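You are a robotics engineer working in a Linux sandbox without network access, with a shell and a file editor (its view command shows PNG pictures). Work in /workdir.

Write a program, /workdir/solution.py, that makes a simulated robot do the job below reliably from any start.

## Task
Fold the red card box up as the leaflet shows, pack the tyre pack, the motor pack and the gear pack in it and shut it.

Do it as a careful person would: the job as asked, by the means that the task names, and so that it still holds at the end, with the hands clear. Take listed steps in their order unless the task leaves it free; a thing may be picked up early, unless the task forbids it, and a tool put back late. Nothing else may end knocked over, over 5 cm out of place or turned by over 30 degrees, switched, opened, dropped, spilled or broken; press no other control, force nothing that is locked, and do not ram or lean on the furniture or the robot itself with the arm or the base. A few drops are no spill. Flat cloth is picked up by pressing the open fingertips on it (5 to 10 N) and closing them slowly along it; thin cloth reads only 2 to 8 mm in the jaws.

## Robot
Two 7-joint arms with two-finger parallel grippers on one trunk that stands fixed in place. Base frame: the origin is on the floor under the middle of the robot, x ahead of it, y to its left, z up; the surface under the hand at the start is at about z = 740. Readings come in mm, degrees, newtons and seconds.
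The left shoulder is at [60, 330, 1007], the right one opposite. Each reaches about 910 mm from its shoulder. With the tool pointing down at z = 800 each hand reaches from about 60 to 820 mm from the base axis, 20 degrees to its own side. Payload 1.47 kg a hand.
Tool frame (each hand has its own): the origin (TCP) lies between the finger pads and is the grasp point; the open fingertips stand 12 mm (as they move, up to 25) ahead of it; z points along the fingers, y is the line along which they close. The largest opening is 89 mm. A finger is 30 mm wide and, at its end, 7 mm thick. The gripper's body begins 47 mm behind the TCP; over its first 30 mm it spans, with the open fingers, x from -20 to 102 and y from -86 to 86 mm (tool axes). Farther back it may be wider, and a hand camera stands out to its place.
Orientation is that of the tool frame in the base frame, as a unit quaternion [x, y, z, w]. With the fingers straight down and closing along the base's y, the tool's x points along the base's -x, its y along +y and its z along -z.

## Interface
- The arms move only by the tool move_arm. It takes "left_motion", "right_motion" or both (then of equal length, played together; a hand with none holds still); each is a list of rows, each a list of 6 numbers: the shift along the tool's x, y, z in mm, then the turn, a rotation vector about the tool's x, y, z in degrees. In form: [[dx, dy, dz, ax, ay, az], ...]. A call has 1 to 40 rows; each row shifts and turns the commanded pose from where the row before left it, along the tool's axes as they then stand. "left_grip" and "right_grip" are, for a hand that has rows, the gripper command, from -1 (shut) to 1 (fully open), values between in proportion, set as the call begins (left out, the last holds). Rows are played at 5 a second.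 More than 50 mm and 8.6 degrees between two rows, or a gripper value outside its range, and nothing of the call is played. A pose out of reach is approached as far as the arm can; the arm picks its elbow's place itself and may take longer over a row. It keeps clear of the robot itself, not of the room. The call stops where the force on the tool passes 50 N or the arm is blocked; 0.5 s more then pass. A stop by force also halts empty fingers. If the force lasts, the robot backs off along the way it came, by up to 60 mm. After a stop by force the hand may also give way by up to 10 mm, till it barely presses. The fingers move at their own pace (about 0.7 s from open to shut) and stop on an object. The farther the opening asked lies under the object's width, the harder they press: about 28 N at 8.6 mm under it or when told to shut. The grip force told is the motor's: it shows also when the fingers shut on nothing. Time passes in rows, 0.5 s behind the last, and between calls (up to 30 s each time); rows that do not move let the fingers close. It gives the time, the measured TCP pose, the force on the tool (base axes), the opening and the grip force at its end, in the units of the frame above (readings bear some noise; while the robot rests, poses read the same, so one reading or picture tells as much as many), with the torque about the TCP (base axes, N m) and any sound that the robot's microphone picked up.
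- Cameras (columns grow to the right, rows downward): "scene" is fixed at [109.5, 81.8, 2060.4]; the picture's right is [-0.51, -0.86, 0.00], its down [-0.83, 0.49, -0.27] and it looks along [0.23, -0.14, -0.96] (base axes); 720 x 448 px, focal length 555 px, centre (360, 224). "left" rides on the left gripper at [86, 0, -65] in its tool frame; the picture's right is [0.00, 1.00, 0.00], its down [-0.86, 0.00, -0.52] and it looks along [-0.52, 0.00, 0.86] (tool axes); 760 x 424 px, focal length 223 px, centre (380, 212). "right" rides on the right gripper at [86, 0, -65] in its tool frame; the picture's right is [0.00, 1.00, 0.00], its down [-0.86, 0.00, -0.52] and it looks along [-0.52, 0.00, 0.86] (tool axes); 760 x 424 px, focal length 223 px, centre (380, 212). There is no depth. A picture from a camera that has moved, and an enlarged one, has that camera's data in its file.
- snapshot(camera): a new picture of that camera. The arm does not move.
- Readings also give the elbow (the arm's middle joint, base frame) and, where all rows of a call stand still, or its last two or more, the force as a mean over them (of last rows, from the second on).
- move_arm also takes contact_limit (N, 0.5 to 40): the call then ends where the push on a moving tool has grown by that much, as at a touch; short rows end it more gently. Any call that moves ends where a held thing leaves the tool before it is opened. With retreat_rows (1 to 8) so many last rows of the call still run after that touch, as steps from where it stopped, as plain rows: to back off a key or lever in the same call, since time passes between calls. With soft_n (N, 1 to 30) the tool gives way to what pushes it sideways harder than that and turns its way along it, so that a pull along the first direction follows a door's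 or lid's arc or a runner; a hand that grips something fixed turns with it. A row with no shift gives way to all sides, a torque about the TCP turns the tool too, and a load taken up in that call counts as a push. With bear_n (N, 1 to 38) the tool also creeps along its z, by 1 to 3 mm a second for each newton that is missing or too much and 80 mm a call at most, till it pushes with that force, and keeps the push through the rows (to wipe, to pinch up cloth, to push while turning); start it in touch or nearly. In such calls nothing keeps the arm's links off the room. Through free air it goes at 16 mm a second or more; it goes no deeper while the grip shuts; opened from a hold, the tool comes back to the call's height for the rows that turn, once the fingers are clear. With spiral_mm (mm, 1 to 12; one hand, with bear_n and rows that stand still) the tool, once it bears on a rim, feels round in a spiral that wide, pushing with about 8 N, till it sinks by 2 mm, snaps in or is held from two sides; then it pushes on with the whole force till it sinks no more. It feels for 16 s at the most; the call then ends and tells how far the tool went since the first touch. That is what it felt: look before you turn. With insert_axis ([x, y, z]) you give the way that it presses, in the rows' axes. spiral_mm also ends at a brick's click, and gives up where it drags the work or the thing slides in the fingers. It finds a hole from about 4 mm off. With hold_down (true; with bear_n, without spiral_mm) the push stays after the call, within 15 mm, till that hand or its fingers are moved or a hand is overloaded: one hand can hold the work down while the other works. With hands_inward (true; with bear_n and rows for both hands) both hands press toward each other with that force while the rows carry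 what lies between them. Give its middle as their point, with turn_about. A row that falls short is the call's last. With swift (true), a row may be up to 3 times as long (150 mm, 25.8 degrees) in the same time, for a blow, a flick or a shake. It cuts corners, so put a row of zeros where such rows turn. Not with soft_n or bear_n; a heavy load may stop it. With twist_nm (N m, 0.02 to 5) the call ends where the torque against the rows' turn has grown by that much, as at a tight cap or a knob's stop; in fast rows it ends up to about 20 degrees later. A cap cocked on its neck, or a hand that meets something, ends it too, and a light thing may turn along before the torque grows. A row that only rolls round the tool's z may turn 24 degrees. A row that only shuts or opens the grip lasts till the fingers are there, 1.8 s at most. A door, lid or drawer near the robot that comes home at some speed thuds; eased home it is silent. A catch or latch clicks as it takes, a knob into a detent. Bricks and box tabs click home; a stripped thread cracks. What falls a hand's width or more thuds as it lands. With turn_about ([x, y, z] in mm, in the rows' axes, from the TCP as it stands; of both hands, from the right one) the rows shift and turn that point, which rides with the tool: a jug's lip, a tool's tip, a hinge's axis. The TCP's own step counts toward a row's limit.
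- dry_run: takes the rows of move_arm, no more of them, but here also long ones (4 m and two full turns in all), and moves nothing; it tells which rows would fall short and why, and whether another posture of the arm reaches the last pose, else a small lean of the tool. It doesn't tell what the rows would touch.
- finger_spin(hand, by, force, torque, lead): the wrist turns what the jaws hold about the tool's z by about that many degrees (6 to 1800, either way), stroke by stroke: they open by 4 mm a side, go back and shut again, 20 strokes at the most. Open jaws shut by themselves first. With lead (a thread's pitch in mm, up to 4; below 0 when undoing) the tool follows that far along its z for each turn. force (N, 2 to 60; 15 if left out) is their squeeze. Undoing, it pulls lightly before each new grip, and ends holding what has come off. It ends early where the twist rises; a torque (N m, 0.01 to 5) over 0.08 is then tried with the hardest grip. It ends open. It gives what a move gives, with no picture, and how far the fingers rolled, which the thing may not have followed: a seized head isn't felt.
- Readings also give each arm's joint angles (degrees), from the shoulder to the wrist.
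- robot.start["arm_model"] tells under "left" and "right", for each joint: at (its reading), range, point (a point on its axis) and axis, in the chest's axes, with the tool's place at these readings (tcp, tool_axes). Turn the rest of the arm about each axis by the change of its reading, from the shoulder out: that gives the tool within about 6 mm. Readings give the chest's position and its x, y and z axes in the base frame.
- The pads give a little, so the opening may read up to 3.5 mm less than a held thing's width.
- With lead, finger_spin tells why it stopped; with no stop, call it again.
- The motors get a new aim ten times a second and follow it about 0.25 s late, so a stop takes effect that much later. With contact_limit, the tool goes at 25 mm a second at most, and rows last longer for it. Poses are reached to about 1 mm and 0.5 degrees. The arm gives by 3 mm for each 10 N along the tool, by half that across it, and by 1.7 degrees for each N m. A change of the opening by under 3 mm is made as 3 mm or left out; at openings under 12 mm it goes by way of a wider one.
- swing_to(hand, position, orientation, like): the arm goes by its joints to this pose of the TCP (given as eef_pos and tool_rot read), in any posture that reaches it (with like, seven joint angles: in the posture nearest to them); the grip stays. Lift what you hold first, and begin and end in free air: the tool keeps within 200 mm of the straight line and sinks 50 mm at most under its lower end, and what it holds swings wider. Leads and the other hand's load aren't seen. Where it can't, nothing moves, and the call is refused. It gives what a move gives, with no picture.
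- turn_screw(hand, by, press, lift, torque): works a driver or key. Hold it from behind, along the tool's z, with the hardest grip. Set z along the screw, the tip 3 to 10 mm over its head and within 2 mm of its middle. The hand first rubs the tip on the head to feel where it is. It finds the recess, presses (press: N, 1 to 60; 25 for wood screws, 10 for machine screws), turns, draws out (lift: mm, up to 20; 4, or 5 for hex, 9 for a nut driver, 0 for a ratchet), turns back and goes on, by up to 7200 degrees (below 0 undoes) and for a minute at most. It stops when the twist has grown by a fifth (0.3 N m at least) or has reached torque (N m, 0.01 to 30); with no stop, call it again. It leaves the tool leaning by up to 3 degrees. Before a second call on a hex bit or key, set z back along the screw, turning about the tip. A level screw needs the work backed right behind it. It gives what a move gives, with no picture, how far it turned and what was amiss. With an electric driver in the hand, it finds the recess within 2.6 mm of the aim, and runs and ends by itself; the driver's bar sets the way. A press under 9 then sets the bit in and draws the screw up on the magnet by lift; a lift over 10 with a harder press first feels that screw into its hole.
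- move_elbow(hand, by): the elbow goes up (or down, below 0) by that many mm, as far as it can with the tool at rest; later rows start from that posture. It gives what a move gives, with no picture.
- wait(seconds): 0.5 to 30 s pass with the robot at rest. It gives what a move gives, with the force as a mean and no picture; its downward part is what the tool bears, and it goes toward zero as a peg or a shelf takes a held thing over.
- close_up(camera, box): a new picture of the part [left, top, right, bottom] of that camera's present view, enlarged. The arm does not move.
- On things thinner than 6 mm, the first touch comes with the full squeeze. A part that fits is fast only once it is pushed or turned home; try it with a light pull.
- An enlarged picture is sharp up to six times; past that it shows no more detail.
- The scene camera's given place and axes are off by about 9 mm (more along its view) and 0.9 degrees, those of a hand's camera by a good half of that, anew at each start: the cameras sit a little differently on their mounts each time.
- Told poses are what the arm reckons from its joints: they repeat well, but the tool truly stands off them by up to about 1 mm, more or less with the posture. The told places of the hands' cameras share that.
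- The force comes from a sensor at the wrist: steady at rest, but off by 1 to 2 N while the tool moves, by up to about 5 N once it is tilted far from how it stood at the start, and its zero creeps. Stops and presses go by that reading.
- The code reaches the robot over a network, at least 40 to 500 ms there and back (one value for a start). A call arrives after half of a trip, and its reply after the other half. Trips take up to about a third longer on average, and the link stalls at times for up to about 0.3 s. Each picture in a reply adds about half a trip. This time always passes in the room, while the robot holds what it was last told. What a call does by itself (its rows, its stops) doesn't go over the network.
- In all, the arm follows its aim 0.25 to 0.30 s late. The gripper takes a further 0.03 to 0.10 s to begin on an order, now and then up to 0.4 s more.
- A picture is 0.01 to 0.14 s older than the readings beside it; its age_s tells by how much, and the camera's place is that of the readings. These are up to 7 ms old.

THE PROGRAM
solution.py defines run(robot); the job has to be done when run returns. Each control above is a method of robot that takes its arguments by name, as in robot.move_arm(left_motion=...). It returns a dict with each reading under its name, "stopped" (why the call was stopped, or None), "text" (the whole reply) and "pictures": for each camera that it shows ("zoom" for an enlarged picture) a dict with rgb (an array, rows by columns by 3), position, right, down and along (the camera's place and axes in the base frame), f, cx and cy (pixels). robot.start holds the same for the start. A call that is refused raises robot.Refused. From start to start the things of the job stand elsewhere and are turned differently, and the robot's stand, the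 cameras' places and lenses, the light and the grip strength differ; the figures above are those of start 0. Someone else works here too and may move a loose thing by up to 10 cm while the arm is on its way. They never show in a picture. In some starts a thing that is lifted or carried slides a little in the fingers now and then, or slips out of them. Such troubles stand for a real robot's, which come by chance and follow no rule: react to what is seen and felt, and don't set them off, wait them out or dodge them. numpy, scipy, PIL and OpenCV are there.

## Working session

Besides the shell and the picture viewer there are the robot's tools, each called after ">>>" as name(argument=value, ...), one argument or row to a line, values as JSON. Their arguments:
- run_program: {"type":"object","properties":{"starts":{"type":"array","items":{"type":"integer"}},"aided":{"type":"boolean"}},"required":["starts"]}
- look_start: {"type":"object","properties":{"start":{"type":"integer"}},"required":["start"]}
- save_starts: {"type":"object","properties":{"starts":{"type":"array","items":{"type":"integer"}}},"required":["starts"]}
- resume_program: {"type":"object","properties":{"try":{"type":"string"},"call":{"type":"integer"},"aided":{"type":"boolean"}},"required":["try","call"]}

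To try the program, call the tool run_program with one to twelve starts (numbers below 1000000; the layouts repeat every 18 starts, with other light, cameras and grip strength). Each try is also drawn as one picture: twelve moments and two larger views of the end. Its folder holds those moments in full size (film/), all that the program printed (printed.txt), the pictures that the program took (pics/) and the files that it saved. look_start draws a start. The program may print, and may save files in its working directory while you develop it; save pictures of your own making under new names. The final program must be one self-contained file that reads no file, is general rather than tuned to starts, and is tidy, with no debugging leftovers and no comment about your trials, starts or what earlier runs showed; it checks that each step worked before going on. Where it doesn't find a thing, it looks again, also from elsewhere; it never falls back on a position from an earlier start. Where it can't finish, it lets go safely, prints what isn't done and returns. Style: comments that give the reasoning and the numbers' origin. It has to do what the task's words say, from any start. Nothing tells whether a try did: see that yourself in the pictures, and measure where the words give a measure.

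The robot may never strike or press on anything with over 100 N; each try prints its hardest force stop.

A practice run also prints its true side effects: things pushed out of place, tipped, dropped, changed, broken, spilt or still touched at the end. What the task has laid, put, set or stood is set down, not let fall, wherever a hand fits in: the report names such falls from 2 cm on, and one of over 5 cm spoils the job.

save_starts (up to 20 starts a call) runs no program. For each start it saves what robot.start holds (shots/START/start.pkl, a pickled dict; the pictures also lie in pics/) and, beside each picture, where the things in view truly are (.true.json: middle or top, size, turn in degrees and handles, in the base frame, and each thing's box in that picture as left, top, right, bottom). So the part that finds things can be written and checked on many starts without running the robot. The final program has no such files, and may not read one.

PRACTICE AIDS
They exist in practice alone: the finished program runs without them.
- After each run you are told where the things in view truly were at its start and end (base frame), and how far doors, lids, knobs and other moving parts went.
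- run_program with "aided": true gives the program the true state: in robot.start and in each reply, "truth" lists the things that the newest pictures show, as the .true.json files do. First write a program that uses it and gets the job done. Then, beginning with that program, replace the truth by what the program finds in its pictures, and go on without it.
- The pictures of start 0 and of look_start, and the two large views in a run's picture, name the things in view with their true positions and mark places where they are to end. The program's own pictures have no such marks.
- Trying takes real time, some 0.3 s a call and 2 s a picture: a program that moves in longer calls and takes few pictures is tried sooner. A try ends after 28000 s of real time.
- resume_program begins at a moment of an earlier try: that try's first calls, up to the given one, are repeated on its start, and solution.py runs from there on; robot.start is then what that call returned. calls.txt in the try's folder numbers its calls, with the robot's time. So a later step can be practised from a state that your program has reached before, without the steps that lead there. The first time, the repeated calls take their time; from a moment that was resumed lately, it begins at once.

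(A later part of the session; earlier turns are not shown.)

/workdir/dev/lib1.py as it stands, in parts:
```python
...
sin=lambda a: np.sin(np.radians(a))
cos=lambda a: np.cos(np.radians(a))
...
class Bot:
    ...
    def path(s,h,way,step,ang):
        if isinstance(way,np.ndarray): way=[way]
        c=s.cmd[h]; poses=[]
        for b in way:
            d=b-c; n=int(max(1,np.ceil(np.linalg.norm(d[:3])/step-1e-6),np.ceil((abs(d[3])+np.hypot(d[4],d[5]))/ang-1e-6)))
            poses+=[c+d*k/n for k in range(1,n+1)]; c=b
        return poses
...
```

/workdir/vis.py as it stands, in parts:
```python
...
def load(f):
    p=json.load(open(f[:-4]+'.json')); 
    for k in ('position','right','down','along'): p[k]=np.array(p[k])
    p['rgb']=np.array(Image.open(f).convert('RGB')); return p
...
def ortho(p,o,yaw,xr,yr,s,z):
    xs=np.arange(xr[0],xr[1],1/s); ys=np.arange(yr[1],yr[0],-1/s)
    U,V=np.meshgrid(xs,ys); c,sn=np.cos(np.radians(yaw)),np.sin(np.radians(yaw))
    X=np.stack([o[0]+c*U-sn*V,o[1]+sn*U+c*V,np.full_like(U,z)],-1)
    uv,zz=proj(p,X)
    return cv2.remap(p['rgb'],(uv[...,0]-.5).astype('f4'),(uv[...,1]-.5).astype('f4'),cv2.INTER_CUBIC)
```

```bash
cd /workdir; ls; ls dev runs | head -120; cat dev/lib1.py
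```

```text
dev
mk.sh
mont.py
p.sh
pics
q.sh
runs
shots
solution.py
start0
vis.py
dev:
am5.py
e1.py
e2.py
e3.py
e4.py
e5.py
e6.py
e7.py
e8.py
e9.py
kin.py
lib0.py
lib1.py
steps.py

runs:
002_start0
003_start0
004_start0
005_start5
006_start5
007_start5
008_start5
009_start5
010_start5
011_start5
012_start5
013_start5
014_start5
015_start5
016_start5
017_start5
018_start5
019_start5
020_start5
021_start5
022_start5
023_start5
024_start5
025_start5
026_start5
027_start5
028_start5
029_start5
030_start5
031_start5
032_start5
033_start5
034_start5
import numpy as np, time, json
from scipy.spatial.transform import Rotation as Rot
np.set_printoptions(precision=1,suppress=True,linewidth=200)
A=lambda *a: np.array(a,float)
def rv(v): return Rot.from_rotvec(np.array(v,float),degrees=True)
def RZ(a): return rv([0,0,a])
sin=lambda a: np.sin(np.radians(a))
cos=lambda a: np.cos(np.radians(a))
DOWN=Rot.from_quat([0,1,0,0])
SIDE={'right':1,'left':-1}
OTHER={'right':'left','left':'right'}
def tipz(gap): return np.sqrt(55**2-(gap/2-9)**2)-29.8
def gcmd(gap): return float(np.clip(gap/88.8*2-1,-1,1))
def rot(q): return rv([-q[5],q[4],0])*RZ(q[3])*DOWN
def unrot(p,R,near):
    z=-R.apply([0,0,1]); a=np.degrees(np.arctan2(np.hypot(z[0],z[1]),z[2]))
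    l=z[:2]/max(np.hypot(z[0],z[1]),1e-9)*a
    psi=(rv([l[1],-l[0],0])*R*DOWN.inv()).as_rotvec(degrees=True)[2]
    return np.r_[p,psi+360*np.round((near-psi)/360),l]
def torows(a,poses):
    rows=[]; Ra=rot(a)
    for b in poses:
        Rb=rot(b)
        rows.append([float(x) for x in np.r_[Ra.inv().apply(b[:3]-a[:3]),(Ra.inv()*Rb).as_rotvec(degrees=True)]]); a,Ra=b,Rb
    return rows
SHORT={'right':'R','left':'L','front':'f','back':'b','side':'S','ear':'E','wall':'W','lid':'Lid','wing':'Wg','inner':'in','top':'top','flap':'Fl'}
class Bot:
    def __init__(s,robot):
        s.r=robot; s.st=robot.start; s.truth={}; s.last={}
        s.note(s.st)
        s.cmd={}
        for h in SIDE:
            s.cmd[h]=A(0,0,0,-SIDE[h]*(s.st[h+'_joint angles'][6]+150),0,0); s.cmd[h]=s.pose(h)
        if 'red card box' in s.truth: s.boxtruth()
        s.kin={h:Kin(robot.start if 'arm_model' in robot.start else AM,h) for h in SIDE}
    def boxtruth(s):
        t=s.truth['red card box']; s.o=A(t['centre'][0],t['centre'][1],740); s.yaw=t['yaw']; s.B=RZ(t['yaw'])
    def note(s,r):
        if 'left_eef_pos' in r: s.st=r
        for t in r.get('truth',[]) or []: s.truth[t['name'].replace('red card box ','')]=t
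        return r
    def pose(s,h): return unrot(s.st[h+'_eef_pos'],Rot.from_quat(s.st[h+'_tool_rot']),s.cmd[h][3])
    def F(s,h): return s.B.inv().apply(s.st[h+'_ft_force'])*[SIDE[h],1,1]
    def at(s,h,p,psi=0,lean=(0,0),off=None):
        "pose (right-hand wording, mirrored for the left) that puts tool point off at box point p"
        m=SIDE[h]; off=A(0,0,tipz(0)) if off is None else A(*off)*[1,m,1]
        l=s.B.apply([lean[0]*m,lean[1],0])
        q=A(0,0,0,s.yaw+90-m*psi,l[0],l[1])
        q[:3]=s.o+s.B.apply(A(*p)*[m,1,1])-rot(q).apply(off)
        return q
    def inbox(s,h,off=None):
        m=SIDE[h]; off=A(0,0,tipz(s.st[h+'_finger_gap'])) if off is None else A(*off)*[1,m,1]
        q=s.pose(h); return s.B.inv().apply(q[:3]+rot(q).apply(off)-s.o)*[m,1,1]
    def path(s,h,way,step,ang):
        if isinstance(way,np.ndarray): way=[way]
        c=s.cmd[h]; poses=[]
        for b in way:
            d=b-c; n=int(max(1,np.ceil(np.linalg.norm(d[:3])/step-1e-6),np.ceil((abs(d[3])+np.hypot(d[4],d[5]))/ang-1e-6)))
            poses+=[c+d*k/n for k in range(1,n+1)]; c=b
        return poses
    def go(s,h,way,step=40,ang=8.3,grip=None,still=0,**kw):
        return s.go2({h:way},step,ang,{h:grip},still,**kw)
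    def go2(s,ways,step=40,ang=8.3,grips={},still=0,check=True,**kw):
        P={h:s.path(h,w,step,ang) for h,w in ways.items()}
        n=max(len(p) for p in P.values())+still
        for h in P: P[h]+=[P[h][-1]]*(n-len(P[h]))
        for i in range(0,n,40):
            k={}; c0=dict(s.cmd)
            for h in P:
                k[h+'_motion']=torows(s.cmd[h],P[h][i:i+40]); s.cmd[h]=P[h][i:i+40][-1]
                if grips.get(h) is not None: k[h+'_grip']=gcmd(grips[h])
            r=s.note(s.r.move_arm(**k,**kw))
            tail=[t[:150] for t in r['text'].split('chest axes')[-1].split('\n')[1:] if not t.startswith('stops so far')]
            if tail and 'changed by as much' not in tail[0] and 'left the tool' not in tail[0]: print('  !!',tail)
            if r['stopped']:
                for h in P:
                    m=s.pose(h)[:3]; pts=[c0[h]]+P[h][i:i+40]; best=None
                    for a,b_ in zip(pts[:-1],pts[1:]):
                        d=b_-a; t=np.clip((m-a[:3])@d[:3]/max(d[:3]@d[:3],1e-9),0,1); e=np.linalg.norm(a[:3]+t*d[:3]-m)
                        if best is None or e<best[0]: best=(e,a+t*d)
                    s.cmd[h]=best[1] if best[0]<3 else s.pose(h)
                if 'left the tool' in r['stopped']:
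                    for h in P: s.cmd[h]=s.pose(h)
                    k=i+int(r['text'].split('stopped in row ')[1].split()[0])-1
                    return s.go2({h:P[h][k:] for h in P},step*2,ang,grips,0,**kw)
                break
        for h in P:
            e=np.linalg.norm(s.cmd[h][:3]-s.pose(h)[:3])
            if e>12: print('  !! off',h,round(e),s.st[h+'_joint angles'])
            if e>25 and check: raise RuntimeError('off')
        return r
    def posture(s,h,q):
        best=None
        for j3 in (0,20,-20,40,-40):
            j=s.kin[h].ik(q[:3],rot(q).as_matrix(),[35,25,0,110,0,50,-140-SIDE[h]*q[3]],j3)
            if j is None: continue
            j[6]=(j[6]+180)%360-180
            m=np.min(np.minimum(j-s.kin[h].rng[:,0],s.kin[h].rng[:,1]-j)); sc=min(m,25)-abs(j3)*.05
            if best is None or sc>best[0]: best=(sc,j)
        return best[1]
    def travel(s,h,q):
        j=s.posture(h,q)
        r=s.note(s.r.swing_to(hand=h,position=[float(x) for x in q[:3]],orientation=[float(x) for x in rot(q).as_quat()],like=[float(x) for x in j]))
        s.cmd[h]=q.copy(); print('  travel',h,np.round(j),np.round(s.st[h+'_joint angles']),'err',s.pose(h)-q,r['stopped'] or '')
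    def moved(s,h,d): return s.cmd[h]+np.r_[s.B.apply(A(*d)*[SIDE[h],1,1]),0,0,0]
    def shift(s,h,d,**kw): return s.go(h,s.moved(h,d),**kw)
    def hold(s,h,n=20,rows=6,null=2):
        ax=rot(s.cmd[h]).inv().apply([0,0,-1])
        r=s.note(s.r.move_arm(**{h+'_motion':[[0]*6]*rows},bear_n=n,hold_down=True,insert_axis=[float(x) for x in ax]))
        s.cmd[h]=s.pose(h)
        for k in range(null):
            f=np.array(s.st[h+'_ft_force'])*[1,1,0]
            if np.linalg.norm(f)<2.5: break
            print('   lateral',s.F(h))
            d=rot(s.cmd[h]).inv().apply(f/1.7)
            r=s.note(s.r.move_arm(**{h+'_motion':[[float(x) for x in d]+[0,0,0]]+[[0]*6]*4},bear_n=n,hold_down=True,insert_axis=[float(x) for x in ax]))
        s.cmd[h]=s.pose(h)
    def sync(s,h):
        s.note(s.r.move_arm(**{h+'_motion':[[0]*6]*2})); s.cmd[h]=s.pose(h)
    def wait(s,t): s.note(s.r.wait(seconds=t))
    def ang(s):
        t=s.truth['red card box']
        return ' '.join('%s=%.0f'%(''.join(SHORT[w] for w in k.split()),t['now']) for k,t in sorted(s.truth.items()) if 'now' in t and abs(t['now']-s.last.get(k,0))>1.5 and not s.last.update({k:t['now']}))+' box %.0f %.0f %.0f %s'%(*t['centre'][:2],t['yaw'],t['tilt'] or '')
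    def show(s,h,tag='',off=None,j=False):
        print(tag,h[0],'t%.0f'%s.st['time'],s.inbox(h,off),'F',s.F(h),'g',s.st[h+'_finger_gap'],'STOP' if s.st['stopped'] else '',s.ang() if s.truth else '',np.round(s.st[h+'_joint angles']).astype(int) if j else '')
    def snap(s,c='scene'): return s.note(s.r.snapshot(camera=c))
    def zoom(s,c='scene',p=(0,40,20),half=170):
        q=s.r.start['pictures']['scene'] if c=='scene' and 'pictures' in s.r.start and 'scene' in s.r.start['pictures'] else s.r.snapshot(camera=c)['pictures'][c]
        d=s.o+s.B.apply(p)-q['position']; z=d@q['along']; u,v=q['cx']+q['f']*(d@q['right'])/z,q['cy']+q['f']*(d@q['down'])/z; w=q['f']*half/z
        H,W=q['rgb'].shape[:2]
        return s.note(s.r.close_up(camera=c,box=[int(max(0,u-w*1.6)),int(max(0,v-w)),int(min(W,u+w*1.6)),int(min(H,v+w))]))
```

```bash
cd /workdir; cat dev/kin.py; cat dev/steps.py
```

```text
class Kin:
    def __init__(s,start,h):
        m=start['arm_model'][h]; s.at=np.array(m['at']); s.rng=np.array(m['range'])
        C=np.array(start['chest axes']).T; o=np.array(start['chest position'])
        s.pt=np.array(m['point'])@C.T+o; s.ax=np.array(m['axis'])@C.T; s.ax/=np.linalg.norm(s.ax,axis=1)[:,None]
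        s.tcp=C@m['tcp']+o; s.R0=Rot.from_matrix(C@np.array(m['tool_axes']).T).as_matrix()
    def fk(s,q):
        R=np.eye(3); t=np.zeros(3); P=[]; X=[]
        Ri=Rot.from_rotvec(s.ax*np.radians(q-s.at)[:,None]).as_matrix()
        for i in range(7):
            P.append(R@s.pt[i]+t); X.append(R@s.ax[i]); t=t+R@(s.pt[i]-Ri[i]@s.pt[i]); R=R@Ri[i]
        return R@s.tcp+t,R@s.R0,np.array(P),np.array(X)
    def ik(s,p,R,q0,j3=0):
        q=np.array(q0,float); q[2]=j3; free=[0,1,3,4,5,6]
        for k in range(60):
            t,Rt,P,X=s.fk(q); e=np.r_[p-t,200*Rot.from_matrix(R@Rt.T).as_rotvec()]
            if np.linalg.norm(e)<.05: return q
            J=np.c_[np.cross(X,t-P),200*X].T[:,free]
            d=np.degrees(np.linalg.solve(J.T@J+25*np.eye(6),J.T@e)); q[free]+=d*min(1,15/np.abs(d).max())
        return None
def drag(b,h,to,yaw,n=8):
    b.boxtruth()
    b.go(h,[b.at(h,(0,20,60),90,off=(0,0,tipz(88))),b.at(h,(0,20,8),90,off=(0,0,tipz(88)))],grip=88.8,still=1)
    b.hold(h,n); b.show(h,'press')
    z=b.cmd[h][2]
    b.o=A(to[0],to[1],740); b.yaw=yaw; b.B=RZ(yaw)
    q=b.at(h,(0,20,10),90,off=(0,0,tipz(88))); q[2]=z
    b.go(h,q,step=8,ang=2,still=1,bear_n=n); b.show(h,'dragged')
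    b.cmd[h]=b.pose(h)
    b.shift(h,(0,0,60)); b.sync(h); b.boxtruth()
def park(b,h): return b.at(h,(230,-60,200),20)
def take_hold(b,h,p,lean,n=25,psi=0):
    b.go(h,[b.at(h,(p[0],p[1],110),psi,lean),b.at(h,(p[0],p[1],12),psi,lean)],grip=0,still=1)
    b.hold(h,n); b.show(h,'hold',j=True); b.boxtruth()
def let_go(b,h):
    b.shift(h,(0,0,110)); b.sync(h); b.go(h,park(b,h))
def side(b,h):
    G=70; E=(0,-G/2,tipz(G)); pre=8; L=41
    at=lambda x,z,l: b.at(h,(x,0,z),0,(l,0),E)
    b.go(h,[at(133,70,4),at(133,5,4)],grip=G,still=1)
    b.shift(h,(0,0,-15),step=2,contact_limit=2); b.show(h,'table',E,j=True)
    z0=b.inbox(h,E)[2]-.6
    for k in range(4):
        b.go(h,[at(133,z0,4),at(127.5-pre,z0,4)],step=5,still=1); b.show(h,'pre',E)
        b.go(h,[at(86.5+(L-pre)*cos(a),z0+(L-pre*.5)*sin(a),4) for a in range(6,44,6)],step=8); b.show(h,'arc',E)
        if b.F(h)[0]>3: break
        b.go(h,[at(135,30,4),at(133,5,4)],step=12)
    P=lambda a,r=29: at(86.5+r*cos(a)+2*sin(a),1.5+r*sin(a)-2*cos(a),35)
    b.go(h,[at(136,30,20),at(138,4,35),at(118,4,35)],step=12); b.show(h,'under',E)
    b.go(h,[P(a,31) for a in range(20,111,10)]+[P(80),at(135,45,25),at(165,55,20)],step=12); b.boxtruth()
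    C=(0,5,tipz(0))
    S=lambda a,r=34: b.at(h,(86.5+r*cos(a)+1.5*sin(a),0,1.5+r*sin(a)-1.5*cos(a)),0,(15,0),C)
    b.go(h,b.cmd[h],grip=0,still=1)
    b.go(h,[S(40,48),S(50,40)]+[S(a) for a in list(range(60,141,10))+[145,150,154,157]],step=10,still=1); b.show(h,'over',C)
    b.wait(10); b.show(h,'held',C)
    b.go(h,[S(a,36) for a in range(130,69,-20)]+[b.at(h,(115,0,90),0,(10,0))]); b.show(h,'free',C)
def ear(b,h,front,end=145,tilt=1,a0=-22):
    m=-1 if front else 1
    def P(a,r=33,z=24,up=0):
        v=rv([0,tilt,0]).apply([-r*sin(a),m*(58.3+r*cos(a)),z])+[86.5,0,1.5+up]
        return b.at(h,v,a if front else 180-a,(tilt,0))
    b.go(h,[P(a0,up=50),P(a0)],grip=36,still=1)
    b.go(h,P(a0),grip=0,still=2); b.show(h,'grip',j=True)
    b.go(h,[P(x) for x in np.linspace(a0,end,22)[1:]],still=1); b.show(h,'ear',j=True)
    b.wait(10)
    b.go(h,[P(a) for a in np.linspace(end,85,9)[1:]]);
    b.go(h,P(85),grip=25,still=2)
    b.go(h,P(85,up=60)); b.show(h,'free',j=True)
def front_up(b,h):
    G=70; E=(0,-G/2,tipz(G)); pre=5; L=86; Y=-61.7
    at=lambda y,z,l: b.at(h,(0,y,z),90,(0,-l),E)
    b.go(h,[at(-155,90,3),at(-155,5,3)],grip=G,still=1)
    b.shift(h,(0,0,-15),step=2,contact_limit=2); b.show(h,'table',E,j=True)
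    z0=b.inbox(h,E)[2]-.6
    for k in range(4):
        b.go(h,[at(-155,z0,4),at(Y-L+pre,z0,4)],step=5,still=1); b.show(h,'pre',E)
        b.go(h,[at(Y-(L-pre)*cos(a),z0+(L-pre*.5)*sin(a),4+a*.4) for a in range(3,37,3)],step=8); b.show(h,'arc',E)
        if b.F(h)[1]<-2: break
        b.go(h,[at(-157,50,4),at(-155,5,4)],step=12)
    P=lambda a,r=72: at(Y-r*cos(a)-2*sin(a),1.5+r*sin(a)-2*cos(a),35)
    b.go(h,[at(-150,55,20),at(-160,30,35),at(-158,4,35),at(-136,4,35)],step=12); b.show(h,'under',E)
    for e in (40,70,95):
        b.go(h,[P(a) for a in range(e-30,e+1,5)],step=10,still=1); b.show(h,'raise',E,j=True)
    b.wait(10)
    b.go(h,[P(a) for a in range(80,39,-10)]+[at(-150,60,35)],step=20); b.show(h,'free',E)
def roll(b,h):
    def K(y,z,g,l): return b.at(h,(0,y,z),90,(0,-l),(0,g/2,tipz(g)))
    def Fi(y,z,g,l): return b.at(h,(0,y,z),90,(0,-l),(0,-g/2,tipz(g)))
    g=46; E=lambda: (0,b.st[h+'_finger_gap']/2,tipz(g))
    b.go(h,[K(-160,70,g,47),K(-135,55,g,47)],grip=g,still=1); b.show(h,'start',E(),j=True)
    for y,z in ((-110,62),(-90,70),(-68,73),(-52,70),(-40,62),(-32,49)):
        b.go(h,K(y,z,g,47),step=6,still=1); b.show(h,'push',E())
    b.snap(h)
    for g,l in ((41,40),(35,33),(29,27),(23,20),(17,13),(13,6),(8,0)):
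        b.go(h,Fi(-62,15,g,l),step=6,ang=3,grip=g,still=2); b.show(h,'pinch',E())

    b.go(h,Fi(-63,15,8,0),grip=0,still=3); b.show(h,'pinch',E())
    b.go(h,Fi(-63,15,8,0),grip=40,still=3); b.show(h,'open',E())
    b.shift(h,(0,0,80)); b.show(h,'free')
def tip(b,h,front,ang=45,y=0,pre=20,wait=1):
    "grip side wall, tip the box over the front/back crease"
    m=-1 if front else 1
    def P(a,up=0,out=0):
        R0=rv([m*pre,0,0])
        p=A(0,y,14)+[86.5,0,1.5]+R0.apply([0,0,out])
        piv=A(0,m*61.6,1.5); Rt=rv([-m*a,0,0])
        return Rt.apply(p-piv)+piv+[0,0,up],Rt*R0
    def Q(a,up=0,out=0):
        p,R=P(a,up,out); M=np.diag([SIDE[h],1,1.]); 
        Rw=b.B*Rot.from_matrix(M@R.as_matrix()@M)*b.B.inv()*RZ(b.yaw+90)*DOWN
        return unrot(b.o+b.B.apply(M@p)-Rw.apply([0,0,tipz(0)]),Rw,b.yaw+90)
    b.go(h,[Q(0,out=70),Q(0)],grip=30,still=1); b.show(h,'straddle',j=True)
    b.go(h,Q(0),grip=0,still=3); b.show(h,'grip')
    for e in range(15,ang+1,15):
        b.go(h,[Q(a,up=min(2,a/10)) for a in np.linspace(e-15,e,4)[1:]],still=1); b.show(h,'tip%d'%e)
    b.wait(wait)
    b.go(h,[Q(a,up=min(2,a/10)) for a in np.linspace(ang,0,8)[1:]],still=1); b.show(h,'back')
    b.go(h,Q(0),grip=25,still=2)
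    b.go(h,Q(0,out=70)); b.show(h,'free',j=True); b.boxtruth()
def raise_front(b,h):
    G=70; E=(0,-G/2,tipz(G)); Y=-61.7
    at=lambda y,z,l: b.at(h,(0,y,z),90,(0,-l),E)
    P=lambda a,r=72: at(Y-r*cos(a)-2*sin(a),1.5+r*sin(a)-2*cos(a),35)
    b.go(h,[at(-165,90,35),at(-160,6,35),at(-136,6,35)],grip=G); b.show(h,'under',E)
    for e in (40,70,95):
        b.go(h,[P(a) for a in range(e-30,e+1,5)],step=10,still=1); b.show(h,'raise',E,j=True)
    b.wait(10)
    b.go(h,[P(a) for a in range(80,39,-10)]+[at(-150,60,35)],step=20); b.show(h,'free',E)
def wallgrip(b,h,a,up=0,out=0,dy=0,pre=-35,y=10,z=20):
    "hand pose for a grip on the side wall, box tipped by a about the back crease"
    R0=rv([-pre,0,0]); p=A(86.5,y,z)+R0.apply([0,0,out]); piv=A(0,61.6,1.5); Rt=rv([-a,0,0])
    p=Rt.apply(p-piv)+piv+[0,dy,up]; R=Rt*R0; M=np.diag([SIDE[h],1,1.])
    Rw=b.B*Rot.from_matrix(M@R.as_matrix()@M)*b.B.inv()*RZ(b.yaw+90)*DOWN
    return unrot(b.o+b.B.apply(M@p)-Rw.apply([0,0,tipz(0)]),Rw,b.yaw+90)
def onto_lid(b,h,dy=0):
    Q=lambda *a,**k: wallgrip(b,h,*a,**k)
    b.go(h,[Q(0,out=90),Q(0)],grip=30,still=1); b.show(h,'straddle',j=True)
    b.go(h,Q(0),grip=0,still=2); b.show(h,'grip')
    b.go(h,[Q(a,up=1,dy=dy*a/40) for a in range(5,41,5)],step=15,still=1); b.show(h,'tip',j=True)
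    for e in (70,80,88):
        b.go(h,Q(e,up=1,dy=dy),ang=6,still=1); b.show(h,'tip',j=True)
    b.wait(10); b.snap(OTHER[h])
    b.go(h,[Q(a,up=1,dy=dy) for a in range(80,47,-8)],still=1); b.show(h,'back')
    b.go(h,Q(48,dy=dy),grip=25,still=2); b.show(h,'open')
    b.go(h,Q(48,out=70,dy=dy)); b.show(h,'free',j=True)
    b.o=b.o+b.B.apply([0,dy,0])
def lidtruth(b):
    t=b.truth['red card box']; b.yaw=t['yaw']; b.B=RZ(b.yaw); b.o=A(*t['centre'][:2],740)+b.B.apply([0,61.6*(cos(t['tilt'])-1),0])
def fold(b,h,hinge,u,L,end,psi,sg,pres=(11,13,13,15),r2=None,G=34,l1=10,l2=10):
    hinge=A(*hinge,0); u=A(*u,0); Z=A(0,0,1)
    E=(0,-sg*G/2,tipz(G)); C=(0,sg*5,tipz(0)); r2=r2 or L-7
    at=lambda x,z,l=l1,o=E: b.at(h,hinge+x*u+z*Z,psi,l*u[:2],o)
    b.travel(h,at(L+6,130)); b.go(h,at(L+6,6),grip=G,still=1)
    b.shift(h,(0,0,-15),step=2,contact_limit=2); b.show(h,'table',E,j=True)
    z0=b.inbox(h,E)[2]-.5; f0=b.F(h)
    for N in pres:
        x,z=L-N/1.6,z0-.7
        b.go(h,at(L+6,z0),step=5)
        for k in range(4):
            b.go(h,at(x,z),step=5,still=2); f=b.F(h)-f0; b.show(h,'pre',E)
            if f@u>N-1: break
            x-=min(6,(N-f@u)/1.4); z+=np.clip((f[2]-2.5)/5,-1,.5)
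        p=b.inbox(h,E)-hinge; R=p@u; dx=x-R
        b.go(h,[at(R*cos(a)+dx*min(1,(75-a)/35),z+R*sin(a)*.97) for a in range(7,57,7)]+[at(0,L*.72),at(-L*.2,L*.7)],step=8); b.show(h,'arc',E)
        if b.F(h)@u>1.5: break
        b.go(h,[at(0,L+10),at(L+8,L),at(L+6,5)],step=12)
    b.go(h,[at(0,L*.75),at(L*.5,L+12),at(L+G/2+10,L+12)],step=12); b.show(h,'up',E)
    S=lambda a,r=r2: at(r*cos(a)+1.5*sin(a),1.5+r*sin(a)-1.5*cos(a),l2,C)
    b.go(h,b.cmd[h],grip=0,still=1)
    b.go(h,[S(40,L+7),S(50,L)]+[S(a) for a in list(range(60,end-9,10))+[end-5,end]],step=10,still=1); b.show(h,'over',C,j=True)
    b.wait(10); b.show(h,'held',C)
    b.go(h,[S(a,r2+2) for a in range(end-20,69,-20)]+[at(30,90,10,C)]); b.show(h,'free',C)
def lidpt(bw,la,s,off=1.5):
    "point on the lid's outer face, s from its hinge"
    p=bw+la
    return A(0,61.6+41.2*cos(bw)+s*cos(p)+off*sin(p),1.5+41.2*sin(bw)+s*sin(p)-off*cos(p))
def flappt(la,fl,d,bw=90):
    p=bw+la+fl
    return lidpt(bw,la,113.1,0)+A(0,d*cos(p)+1.5*sin(p),d*sin(p)-1.5*cos(p))
def close(b,h,bw0):
    g=OTHER[h]
    W=lambda z: b.at(g,A(30,-64,z),180,(0,-24))
    b.travel(g,W(160)); b.go(g,W(55),grip=0,still=1); b.hold(g,12,null=0); b.show(g,'hold',j=True)
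    T=(-15,0,tipz(0)); X=35
    P=lambda bw,la,s=98,l=0: b.at(h,lidpt(bw,la,s)+[X,0,0],180,(0,l),T)
    E=lambda bw,la,dy=0,dz=0: b.at(h,lidpt(bw,la,114)+[X,dy,dz-20],180,(0,0),T)
    b.travel(h,E(bw0,0,20,90)); b.go(h,E(bw0,0,20),grip=0); b.show(h,'behind',T,j=True)
    b.go(h,[E(a,0) for a in np.linspace(bw0,85,8)],step=12,still=1); b.show(h,'wall',T)
    for bw,la,l in ((90,10,0),(90,25,8),(90,40,16),(90,50,22),(90,58,25)):
        b.go(h,P(bw,la,85,l),step=12,still=2); b.show(h,'lid',T); print(b.F(g))
    b.shift(g,(0,-50,60),check=False); b.sync(g); b.show(g,'off'); b.boxtruth()
def tuck(b,h):
    g=OTHER[h]; T=(-15,0,tipz(0)); G=24
    C=(0,-G/2,tipz(G)); D=(0,G/2,tipz(G))
    K=lambda la,fl,l=43,d=18,up=0: b.at(g,flappt(la,fl,d)+[25,0,up],90,(0,-l),C)
    b.travel(g,K(58,51,up=50)); b.go(g,K(58,51,up=20),grip=G,still=2); b.go(g,K(59,51),step=10,still=1); b.show(g,'on flap',C,j=True)
    b.go(h,b.moved(h,(0,30,80))); b.show(g,'alone',C)
    Fn=lambda y,z=38: b.at(h,(-25,y,z),180,(0,0),(-15,0,tipz(70)))
    b.go(h,[Fn(95,110),Fn(85)],grip=70); b.go(h,Fn(62),step=5,still=1); b.show(h,'fence',T,j=True)
    off=np.zeros(6)
    for la,fl in ((62,60),(64,72),(66,84),(68,94),(70,102),(73,103),(75,103),(77,102)):
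        q=K(la,fl); b.go(g,q+off,step=6,still=2); b.show(g,'tuck',C); print(b.F(h))
        if la<72: off[:3]+=.7*(q-b.pose(g))[:3]
    L=lambda la,l: b.at(g,lidpt(90,la,98)+[25,0,0],90,(0,-l),D)
    for la,l in ((78,33),(80,23),(83,13),(86,3),(89,-7),(91,-10),(92,-10)):
        b.go(g,L(la,l),step=6,still=2); b.show(g,'press',D); print(b.st.get('heard'))
    b.go(h,[Fn(80),Fn(95,110)]); b.show(h,'fence off',T)
    b.wait(10); b.shift(g,(0,0,100),step=10); b.show(g,'free'); b.wait(30); b.snap(g); b.show(g,'end')
def lid_hold(b,h,p,lean,n=35,psi=0):
    r=p[1]-61.6
    b.travel(h,b.at(h,(p[0],61.6+r*cos(60),160),psi,lean)); b.go(h,b.cmd[h],grip=0)
    b.go(h,[b.at(h,(p[0],61.6+r*cos(a),12+r*sin(a)),psi,lean) for a in range(60,-1,-10)],still=1)
    b.hold(h,n); b.show(h,'hold',j=True); lidtruth(b)
def lift_off(b,h):
    b.shift(h,(0,0,130),check=False); b.sync(h)
def onto_floor(b,h,a0,dy):
    Q=lambda *a,**k: wallgrip(b,h,*a,**k)
    b.travel(h,Q(a0,out=120)); b.go(h,Q(a0),grip=30,still=1); b.show(h,'straddle',j=True)
    b.go(h,Q(a0),grip=0,still=2); b.show(h,'grip')
    b.go(h,[Q(a0*(1-t),up=1*(t<1),dy=dy*t) for t in np.linspace(0,1,9)[1:]],step=15,still=1); b.show(h,'down',j=True)
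    b.go(h,b.cmd[h],grip=25,still=2); b.go(h,Q(0,out=90,dy=dy)); b.show(h,'free'); b.boxtruth()
```

```bash
cd /workdir; cat vis.py mont.py p.sh q.sh mk.sh; cat dev/e9.py; ls shots/0 shots/0/pics; cat shots/0/pics/*scene*.true.json | head -c 5000
```

```text
import numpy as np, cv2, json
from PIL import Image
def load(f):
    p=json.load(open(f[:-4]+'.json')); 
    for k in ('position','right','down','along'): p[k]=np.array(p[k])
    p['rgb']=np.array(Image.open(f).convert('RGB')); return p
def proj(p,X):
    d=np.asarray(X,float)-p['position']; z=d@p['along']
    return np.stack([p['cx']+p['f']*(d@p['right'])/z,p['cy']+p['f']*(d@p['down'])/z],-1),z
def ortho(p,o,yaw,xr,yr,s,z):
    xs=np.arange(xr[0],xr[1],1/s); ys=np.arange(yr[1],yr[0],-1/s)
    U,V=np.meshgrid(xs,ys); c,sn=np.cos(np.radians(yaw)),np.sin(np.radians(yaw))
    X=np.stack([o[0]+c*U-sn*V,o[1]+sn*U+c*V,np.full_like(U,z)],-1)
    uv,zz=proj(p,X)
    return cv2.remap(p['rgb'],(uv[...,0]-.5).astype('f4'),(uv[...,1]-.5).astype('f4'),cv2.INTER_CUBIC)
import sys
from PIL import Image, ImageDraw
def mont(files,out,cols=2,scale=1.0,label=True):
    ims=[Image.open(f).convert('RGB') for f in files]
    ims=[i.resize((int(i.width*scale),int(i.height*scale)),Image.LANCZOS) for i in ims]
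    w=max(i.width for i in ims);h=max(i.height for i in ims)
    rows=(len(ims)+cols-1)//cols
    W=Image.new('RGB',(w*cols,h*rows))
    for k,i in enumerate(ims):
        if label: ImageDraw.Draw(i).text((3,3),files[k].split('/')[-1][:-4],fill=(255,255,0),stroke_width=1,stroke_fill=(0,0,0))
        W.paste(i,((k%cols)*w,(k//cols)*h))
    W.save(out)
if __name__=='__main__':
    mont(sys.argv[4:],sys.argv[1],int(sys.argv[2]),float(sys.argv[3]))
#!/bin/bash
# head of the newest run's printed text that the tool reply cuts off
d=$(ls -d /workdir/runs/* | tail -1); n=$(stat -c %s $d/printed.txt); head -c $(( n>2900 ? n-2900 : 0 )) $d/printed.txt | cut -c1-220; echo
cd $d/pics; f=$(ls *.png | grep -v '^000' | tail -${1:-4}); [ -n "$f" ] && python3 /workdir/mont.py /workdir/pics/a.png ${3:-2} ${2:-0.8} $f
#!/bin/bash
d=$(ls -d /workdir/runs/* | tail -1); n=$(stat -c %s $d/printed.txt); head -c $(( n>2900 ? n-2900 : 0 )) $d/printed.txt | sed -n '/^-----/,$p' | cut -c1-200 | head -${1:-70}
#!/bin/bash
cd /workdir; cat dev/lib1.py dev/kin.py dev/am5.py dev/steps.py dev/$1.py > solution.py
def stroke(b,d,turn,n,lean,step,gap=0):
    b.boxtruth(); c=b.o+b.B.apply([0,40,0]); y0=b.yaw
    def P(h,t,z):
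        a=turn*(t-.5); m=SIDE[h]; u=RZ(a).apply([0,-m,0])
        q=A(0,0,0,a-m*180,lean*u[0],lean*u[1]); q[:3]=c+t*A(*d,0)+70*u+[0,0,z]-rot(q).apply([0,5*m*(lean>0),tipz(0)]); return q
    b.go2({h:[P(h,0,40),P(h,0,8)] for h in SIDE},grips={h:gap for h in SIDE},still=1)
    z={}
    for h in SIDE:
        b.shift(h,(0,0,-12),step=2,contact_limit=2); z[h]=b.pose(h)[2]-P(h,0,0)[2]
    off={h:rot(P(h,0,0)).apply([0,0,1]) for h in SIDE}
    def dz(h,t):
        k=rot(P(h,t,0)).apply([0,0,1]); f=A(0,0,-n); return np.r_[k*(k@f)/6.5+(f-k*(k@f))/1.5,0,0,0]
    b.go2({h:P(h,0,z[h])+dz(h,0) for h in SIDE},still=2); f0=[b.F(h) for h in SIDE]
    b.go2({h:[P(h,t,z[h])+dz(h,t) for t in np.linspace(0,1,9)[1:]] for h in SIDE},step=step,still=2); f1=[b.F(h) for h in SIDE]
    b.go2({h:P(h,1,40) for h in SIDE}); b.boxtruth()
    print(d,turn,n,lean,step,'->',(b.o+b.B.apply([0,40,0])-c)[:2],round(b.yaw-y0),'z',[round(v,1) for v in z.values()],f0,f1)
def run(robot):
    b=Bot(robot)
    for h in SIDE: b.travel(h,b.at(h,(110,40,160),180,(15,0)))
    stroke(b,(0,-50),0,6,15,8)
    stroke(b,(0,0),40,6,15,8)
    stroke(b,(0,0),-40,15,15,8)
    stroke(b,(50,0),0,3,15,20)
    stroke(b,(0,0),40,3,15,20)
    stroke(b,(-50,0),-40,6,30,8)
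    stroke(b,(40,0),30,6,15,2)
shots/0:
pics
start.pkl

shots/0/pics:
000_left.json
000_left.png
000_left.true.json
000_right.json
000_right.png
000_right.true.json
000_scene.json
000_scene.png
000_scene.true.json
{"time_s": 0.0, "things": [{"name": "red card box", "centre": [496.0, -70.0, 741.0], "size": [173.0, 123.0, 3.0], "yaw": -57.0, "tilt": 0, "foot_top_z": [740.0, 743.0], "box": [293, 165, 367, 246]}, {"name": "tyre pack", "centre": [473.0, -309.0, 751.0], "size": [56.0, 44.0, 22.0], "yaw": -81.0, "tilt": 0, "foot_top_z": [740.0, 762.0], "box": [405, 159, 432, 179]}, {"name": "red card box inside", "top": [497.0, -69.0, 743.0], "size": [146.0, 86.0], "yaw": -57.0}, {"name": "motor pack", "centre": [499.0, 174.0, 752.0], "size": [50.0, 30.0, 24.0], "yaw": -132.0, "tilt": 0, "foot_top_z": [740.0, 764.0], "box": [230, 243, 255, 260]}, {"name": "gear pack", "centre": [355.0, 156.0, 750.0], "size": [48.0, 28.0, 20.0], "yaw": 137.0, "tilt": 0, "foot_top_z": [740.0, 760.0], "box": [269, 287, 287, 311]}, {"name": "scrap tray", "centre": [520.0, 300.0, 751.0], "size": [110.0, 90.0, 22.0], "yaw": -93.0, "tilt": 0, "foot_top_z": [740.0, 762.0], "box": [168, 246, 215, 297]}, {"name": "red card box wall top", "centre": [407.0, -127.0, 741.0], "moves": "turns", "axis": [-0.54, 0.84, 0.0], "pivot": [410.0, -125.0, 741.0], "now": -0.0, "shut_open": [90.0, 0.0], "box": [353, 194, 385, 253]}, {"name": "red card box inner wall", "centre": [387.0, -140.0, 741.0], "handles": [[377.0, -147.0, 741.0]], "moves": "turns", "axis": [-0.54, 0.84, 0.0], "pivot": [404.0, -129.0, 741.0], "now": 0.0, "shut_open": [90.0, 0.0], "box": [355, 195, 399, 260]}, {"name": "red card box front wall", "centre": [427.0, -114.0, 741.0], "moves": "turns", "axis": [-0.54, 0.84, 0.0], "pivot": [444.0, -103.0,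 741.0], "now": -0.0, "shut_open": [90.0, 0.0], "box": [338, 186, 384, 254]}, {"name": "red card box right front ear", "centre": [484.0, -205.0, 741.0], "handles": [[465.0, -212.0, 741.0]], "moves": "turns", "axis": [-0.54, 0.84, 0.0], "pivot": [506.0, -192.0, 741.0], "now": -0.0, "shut_open": [90.0, 0.0], "box": [370, 177, 392, 193]}, {"name": "red card box left lid wing", "centre": [579.0, 100.0, 741.0], "handles": [[581.0, 113.0, 741.0]], "moves": "turns", "axis": [0.84, 0.54, 0.0], "pivot": [585.0, 86.0, 741.0], "now": 0.0, "shut_open": [90.0, 0.0], "box": [240, 198, 277, 220]}, {"name": "red card box left back ear", "centre": [506.0, 65.0, 741.0], "handles": [[525.0, 67.0, 741.0]], "moves": "turns", "axis": [0.54, -0.84, 0.0], "pivot": [486.0, 53.0, 741.0], "now": 0.0, "shut_open": [90.0, 0.0], "box": [271, 218, 293, 238]}, {"name": "red card box right side", "centre": [554.0, -159.0, 741.0], "moves": "turns", "axis": [-0.84, -0.54, 0.0], "pivot": [543.0, -142.0, 741.0], "now": 0.0, "shut_open": [90.0, 0.0], "box": [327, 153, 367, 175]}, {"name": "red thumb nut", "centre": [540.0, 437.0, 791.0], "size": [26.0, 26.0, 15.0], "yaw": -90.0, "tilt": 0, "foot_top_z": [783.0, 798.0], "box": [123, 283, 136, 295]}, {"name": "red card box left front ear", "centre": [367.0, -25.0, 741.0], "handles": [[355.0, -43.0, 741.0]], "moves": "turns", "axis": [-0.54, 0.84, 0.0], "pivot": [388.0, -11.0, 741.0], "now": -0.0, "shut_open": [90.0, 0.0], "box": [329, 247, 355, 266]}, {"name": "red card box left side", "centre": [437.0, 20.0, 741.0], "moves": "turns", "axis": [0.84, 0.54, 0.0], "pivot": [449.0, 3.0, 741.0], "now": 0.0, "shut_open": [90.0, 0.0], "box": [286, 225, 336, 260]}]}
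```

View /workdir/start0/pics/000_scene.png

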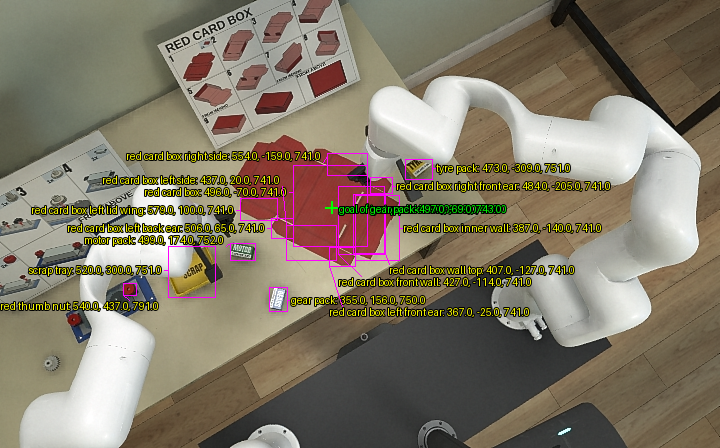

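```bash
cd /workdir; cat > /tmp/o.py <<'E'
import sys; sys.path.insert(0,'/workdir')
from vis import *
ims=[]
for s in range(18):
    p=load(f'shots/{s}/pics/000_scene.png')
    im=ortho(p,(0,0),-90,(-620,520),(130,880),0.36,741)
    cv2.putText(im,str(s),(3,15),0,.55,(255,255,0),2); ims.append(im)
h,w=ims[0].shape[:2]
W=np.zeros((h*5,w*4,3),'u1')
for k,i in enumerate(ims): W[k//4*h:k//4*h+h,k%4*w:k%4*w+w]=i
Image.fromarray(W).save('pics/all.png'); print(W.shape)
import json
for s in range(18):
    T={}
    for c in ('scene','left','right'):
        for t in json.load(open(f'shots/{s}/pics/000_{c}.true.json'))['things']: T[t['name']]=t
    b=T['red card box']; c,sn=np.cos(np.radians(b['yaw'])),np.sin(np.radians(b['yaw']))
    o=[]
    for n in ('tyre pack','motor pack','gear pack'):
        if n in T:
            d=np.array(T[n]['centre'][:2])-b['centre'][:2]; o.append('%s %s %d box(%d,%d)'%(n[0],[int(x) for x in T[n]['centre'][:2]],T[n]['yaw'],d@[c,sn],d@[-sn,c]))
    print(s,[int(x) for x in b['centre'][:2]],b['yaw'],o)
E
python3 /tmp/o.py
```

```text
(1350, 1644, 3)
0 [496, -70] -57.0 ['t [473, -309] -81 box(187,-149)', 'm [499, 174] -132 box(-203,135)', 'g [355, 156] 137 box(-266,4)']
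1 [492, -14] -101.0 ['t [447, -247] -96 box(237,0)', 'm [497, 215] 42 box(-225,-38)', 'g [674, 125] 139 box(-171,152)']
2 [350, 23] -51.0 ['t [430, -174] -137 box(203,-61)', 'm [514, 294] 91 box(-107,297)', 'g [280, 208] -172 box(-187,62)']
3 [477, 2] -108.0 ['t [437, -171] -48 box(176,15)', 'm [554, 227] 178 box(-237,3)', 'g [640, 161] 169 box(-201,105)']
4 [382, 140] -132.0 ['t [283, -54] 31 box(210,56)', 'm [515, 347] 86 box(-242,-39)', 'g [575, 270] -158 box(-225,56)']
5 [422, 102] -90.0 ['t [435, -186] -72 box(288,12)', 'm [506, 319] 82 box(-217,84)', 'g [587, 300] -127 box(-198,165)']
6 [503, 40] -88.0 ['t [568, -179] -24 box(221,57)', 'm [513, 220] 177 box(-179,16)', 'g [343, 244] 146 box(-209,-152)']
7 [462, 71] -124.0 ['t [357, -141] -137 box(234,31)', 'm [537, 322] -60 box(-250,-78)', 'g [504, 233] -33 box(-157,-55)']
8 [546, -6] -85.0 ['t [505, -242] -58 box(231,-61)', 'm [643, 191] 15 box(-187,113)', 'g [459, 254] -8 box(-266,-64)']
9 [398, -93] -64.0 ['t [282, -302] -93 box(136,-195)', 'm [270, 148] 17 box(-272,-9)', 'g [612, 160] 124 box(-133,303)']
10 [389, 39] -103.0 ['t [330, -156] 8 box(203,-13)', 'm [408, 244] 59 box(-204,-27)', 'g [531, 231] 157 box(-219,95)']
11 [460, 82] -90.0 ['t [387, -100] 141 box(182,-73)', 'm [476, 269] -117 box(-187,16)', 'g [412, 325] 105 box(-243,-47)']
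12 [455, 74] 133.0 ['t [393, -196] -173 box(-155,229)', 'm [335, 266] 13 box(222,-43)', 'g [371, 335] -58 box(248,-116)']
13 [382, 40] -109.0 ['t [414, -232] 48 box(246,118)', 'm [486, 281] -145 box(-261,19)', 'g [557, 237] 17 box(-243,101)']
14 [496, 78] 162.0 ['t [427, -243] -99 box(-33,326)', 'm [312, 118] 168 box(187,18)', 'g [399, 260] 99 box(148,-143)']
15 [429, 132] -100.0 ['t [466, -50] 159 box(172,68)', 'm [707, 341] 97 box(-254,237)', 'g [558, 383] -94 box(-269,83)']
16 [375, 10] -71.0 ['t [380, -249] 63 box(246,-79)', 'm [496, 251] 92 box(-188,192)', 'g [331, 227] 88 box(-219,29)']
17 [405, -90] -115.0 ['t [376, -281] -95 box(185,54)', 'm [420, 146] -23 box(-220,-86)', 'g [509, 209] 57 box(-314,-32)']
```

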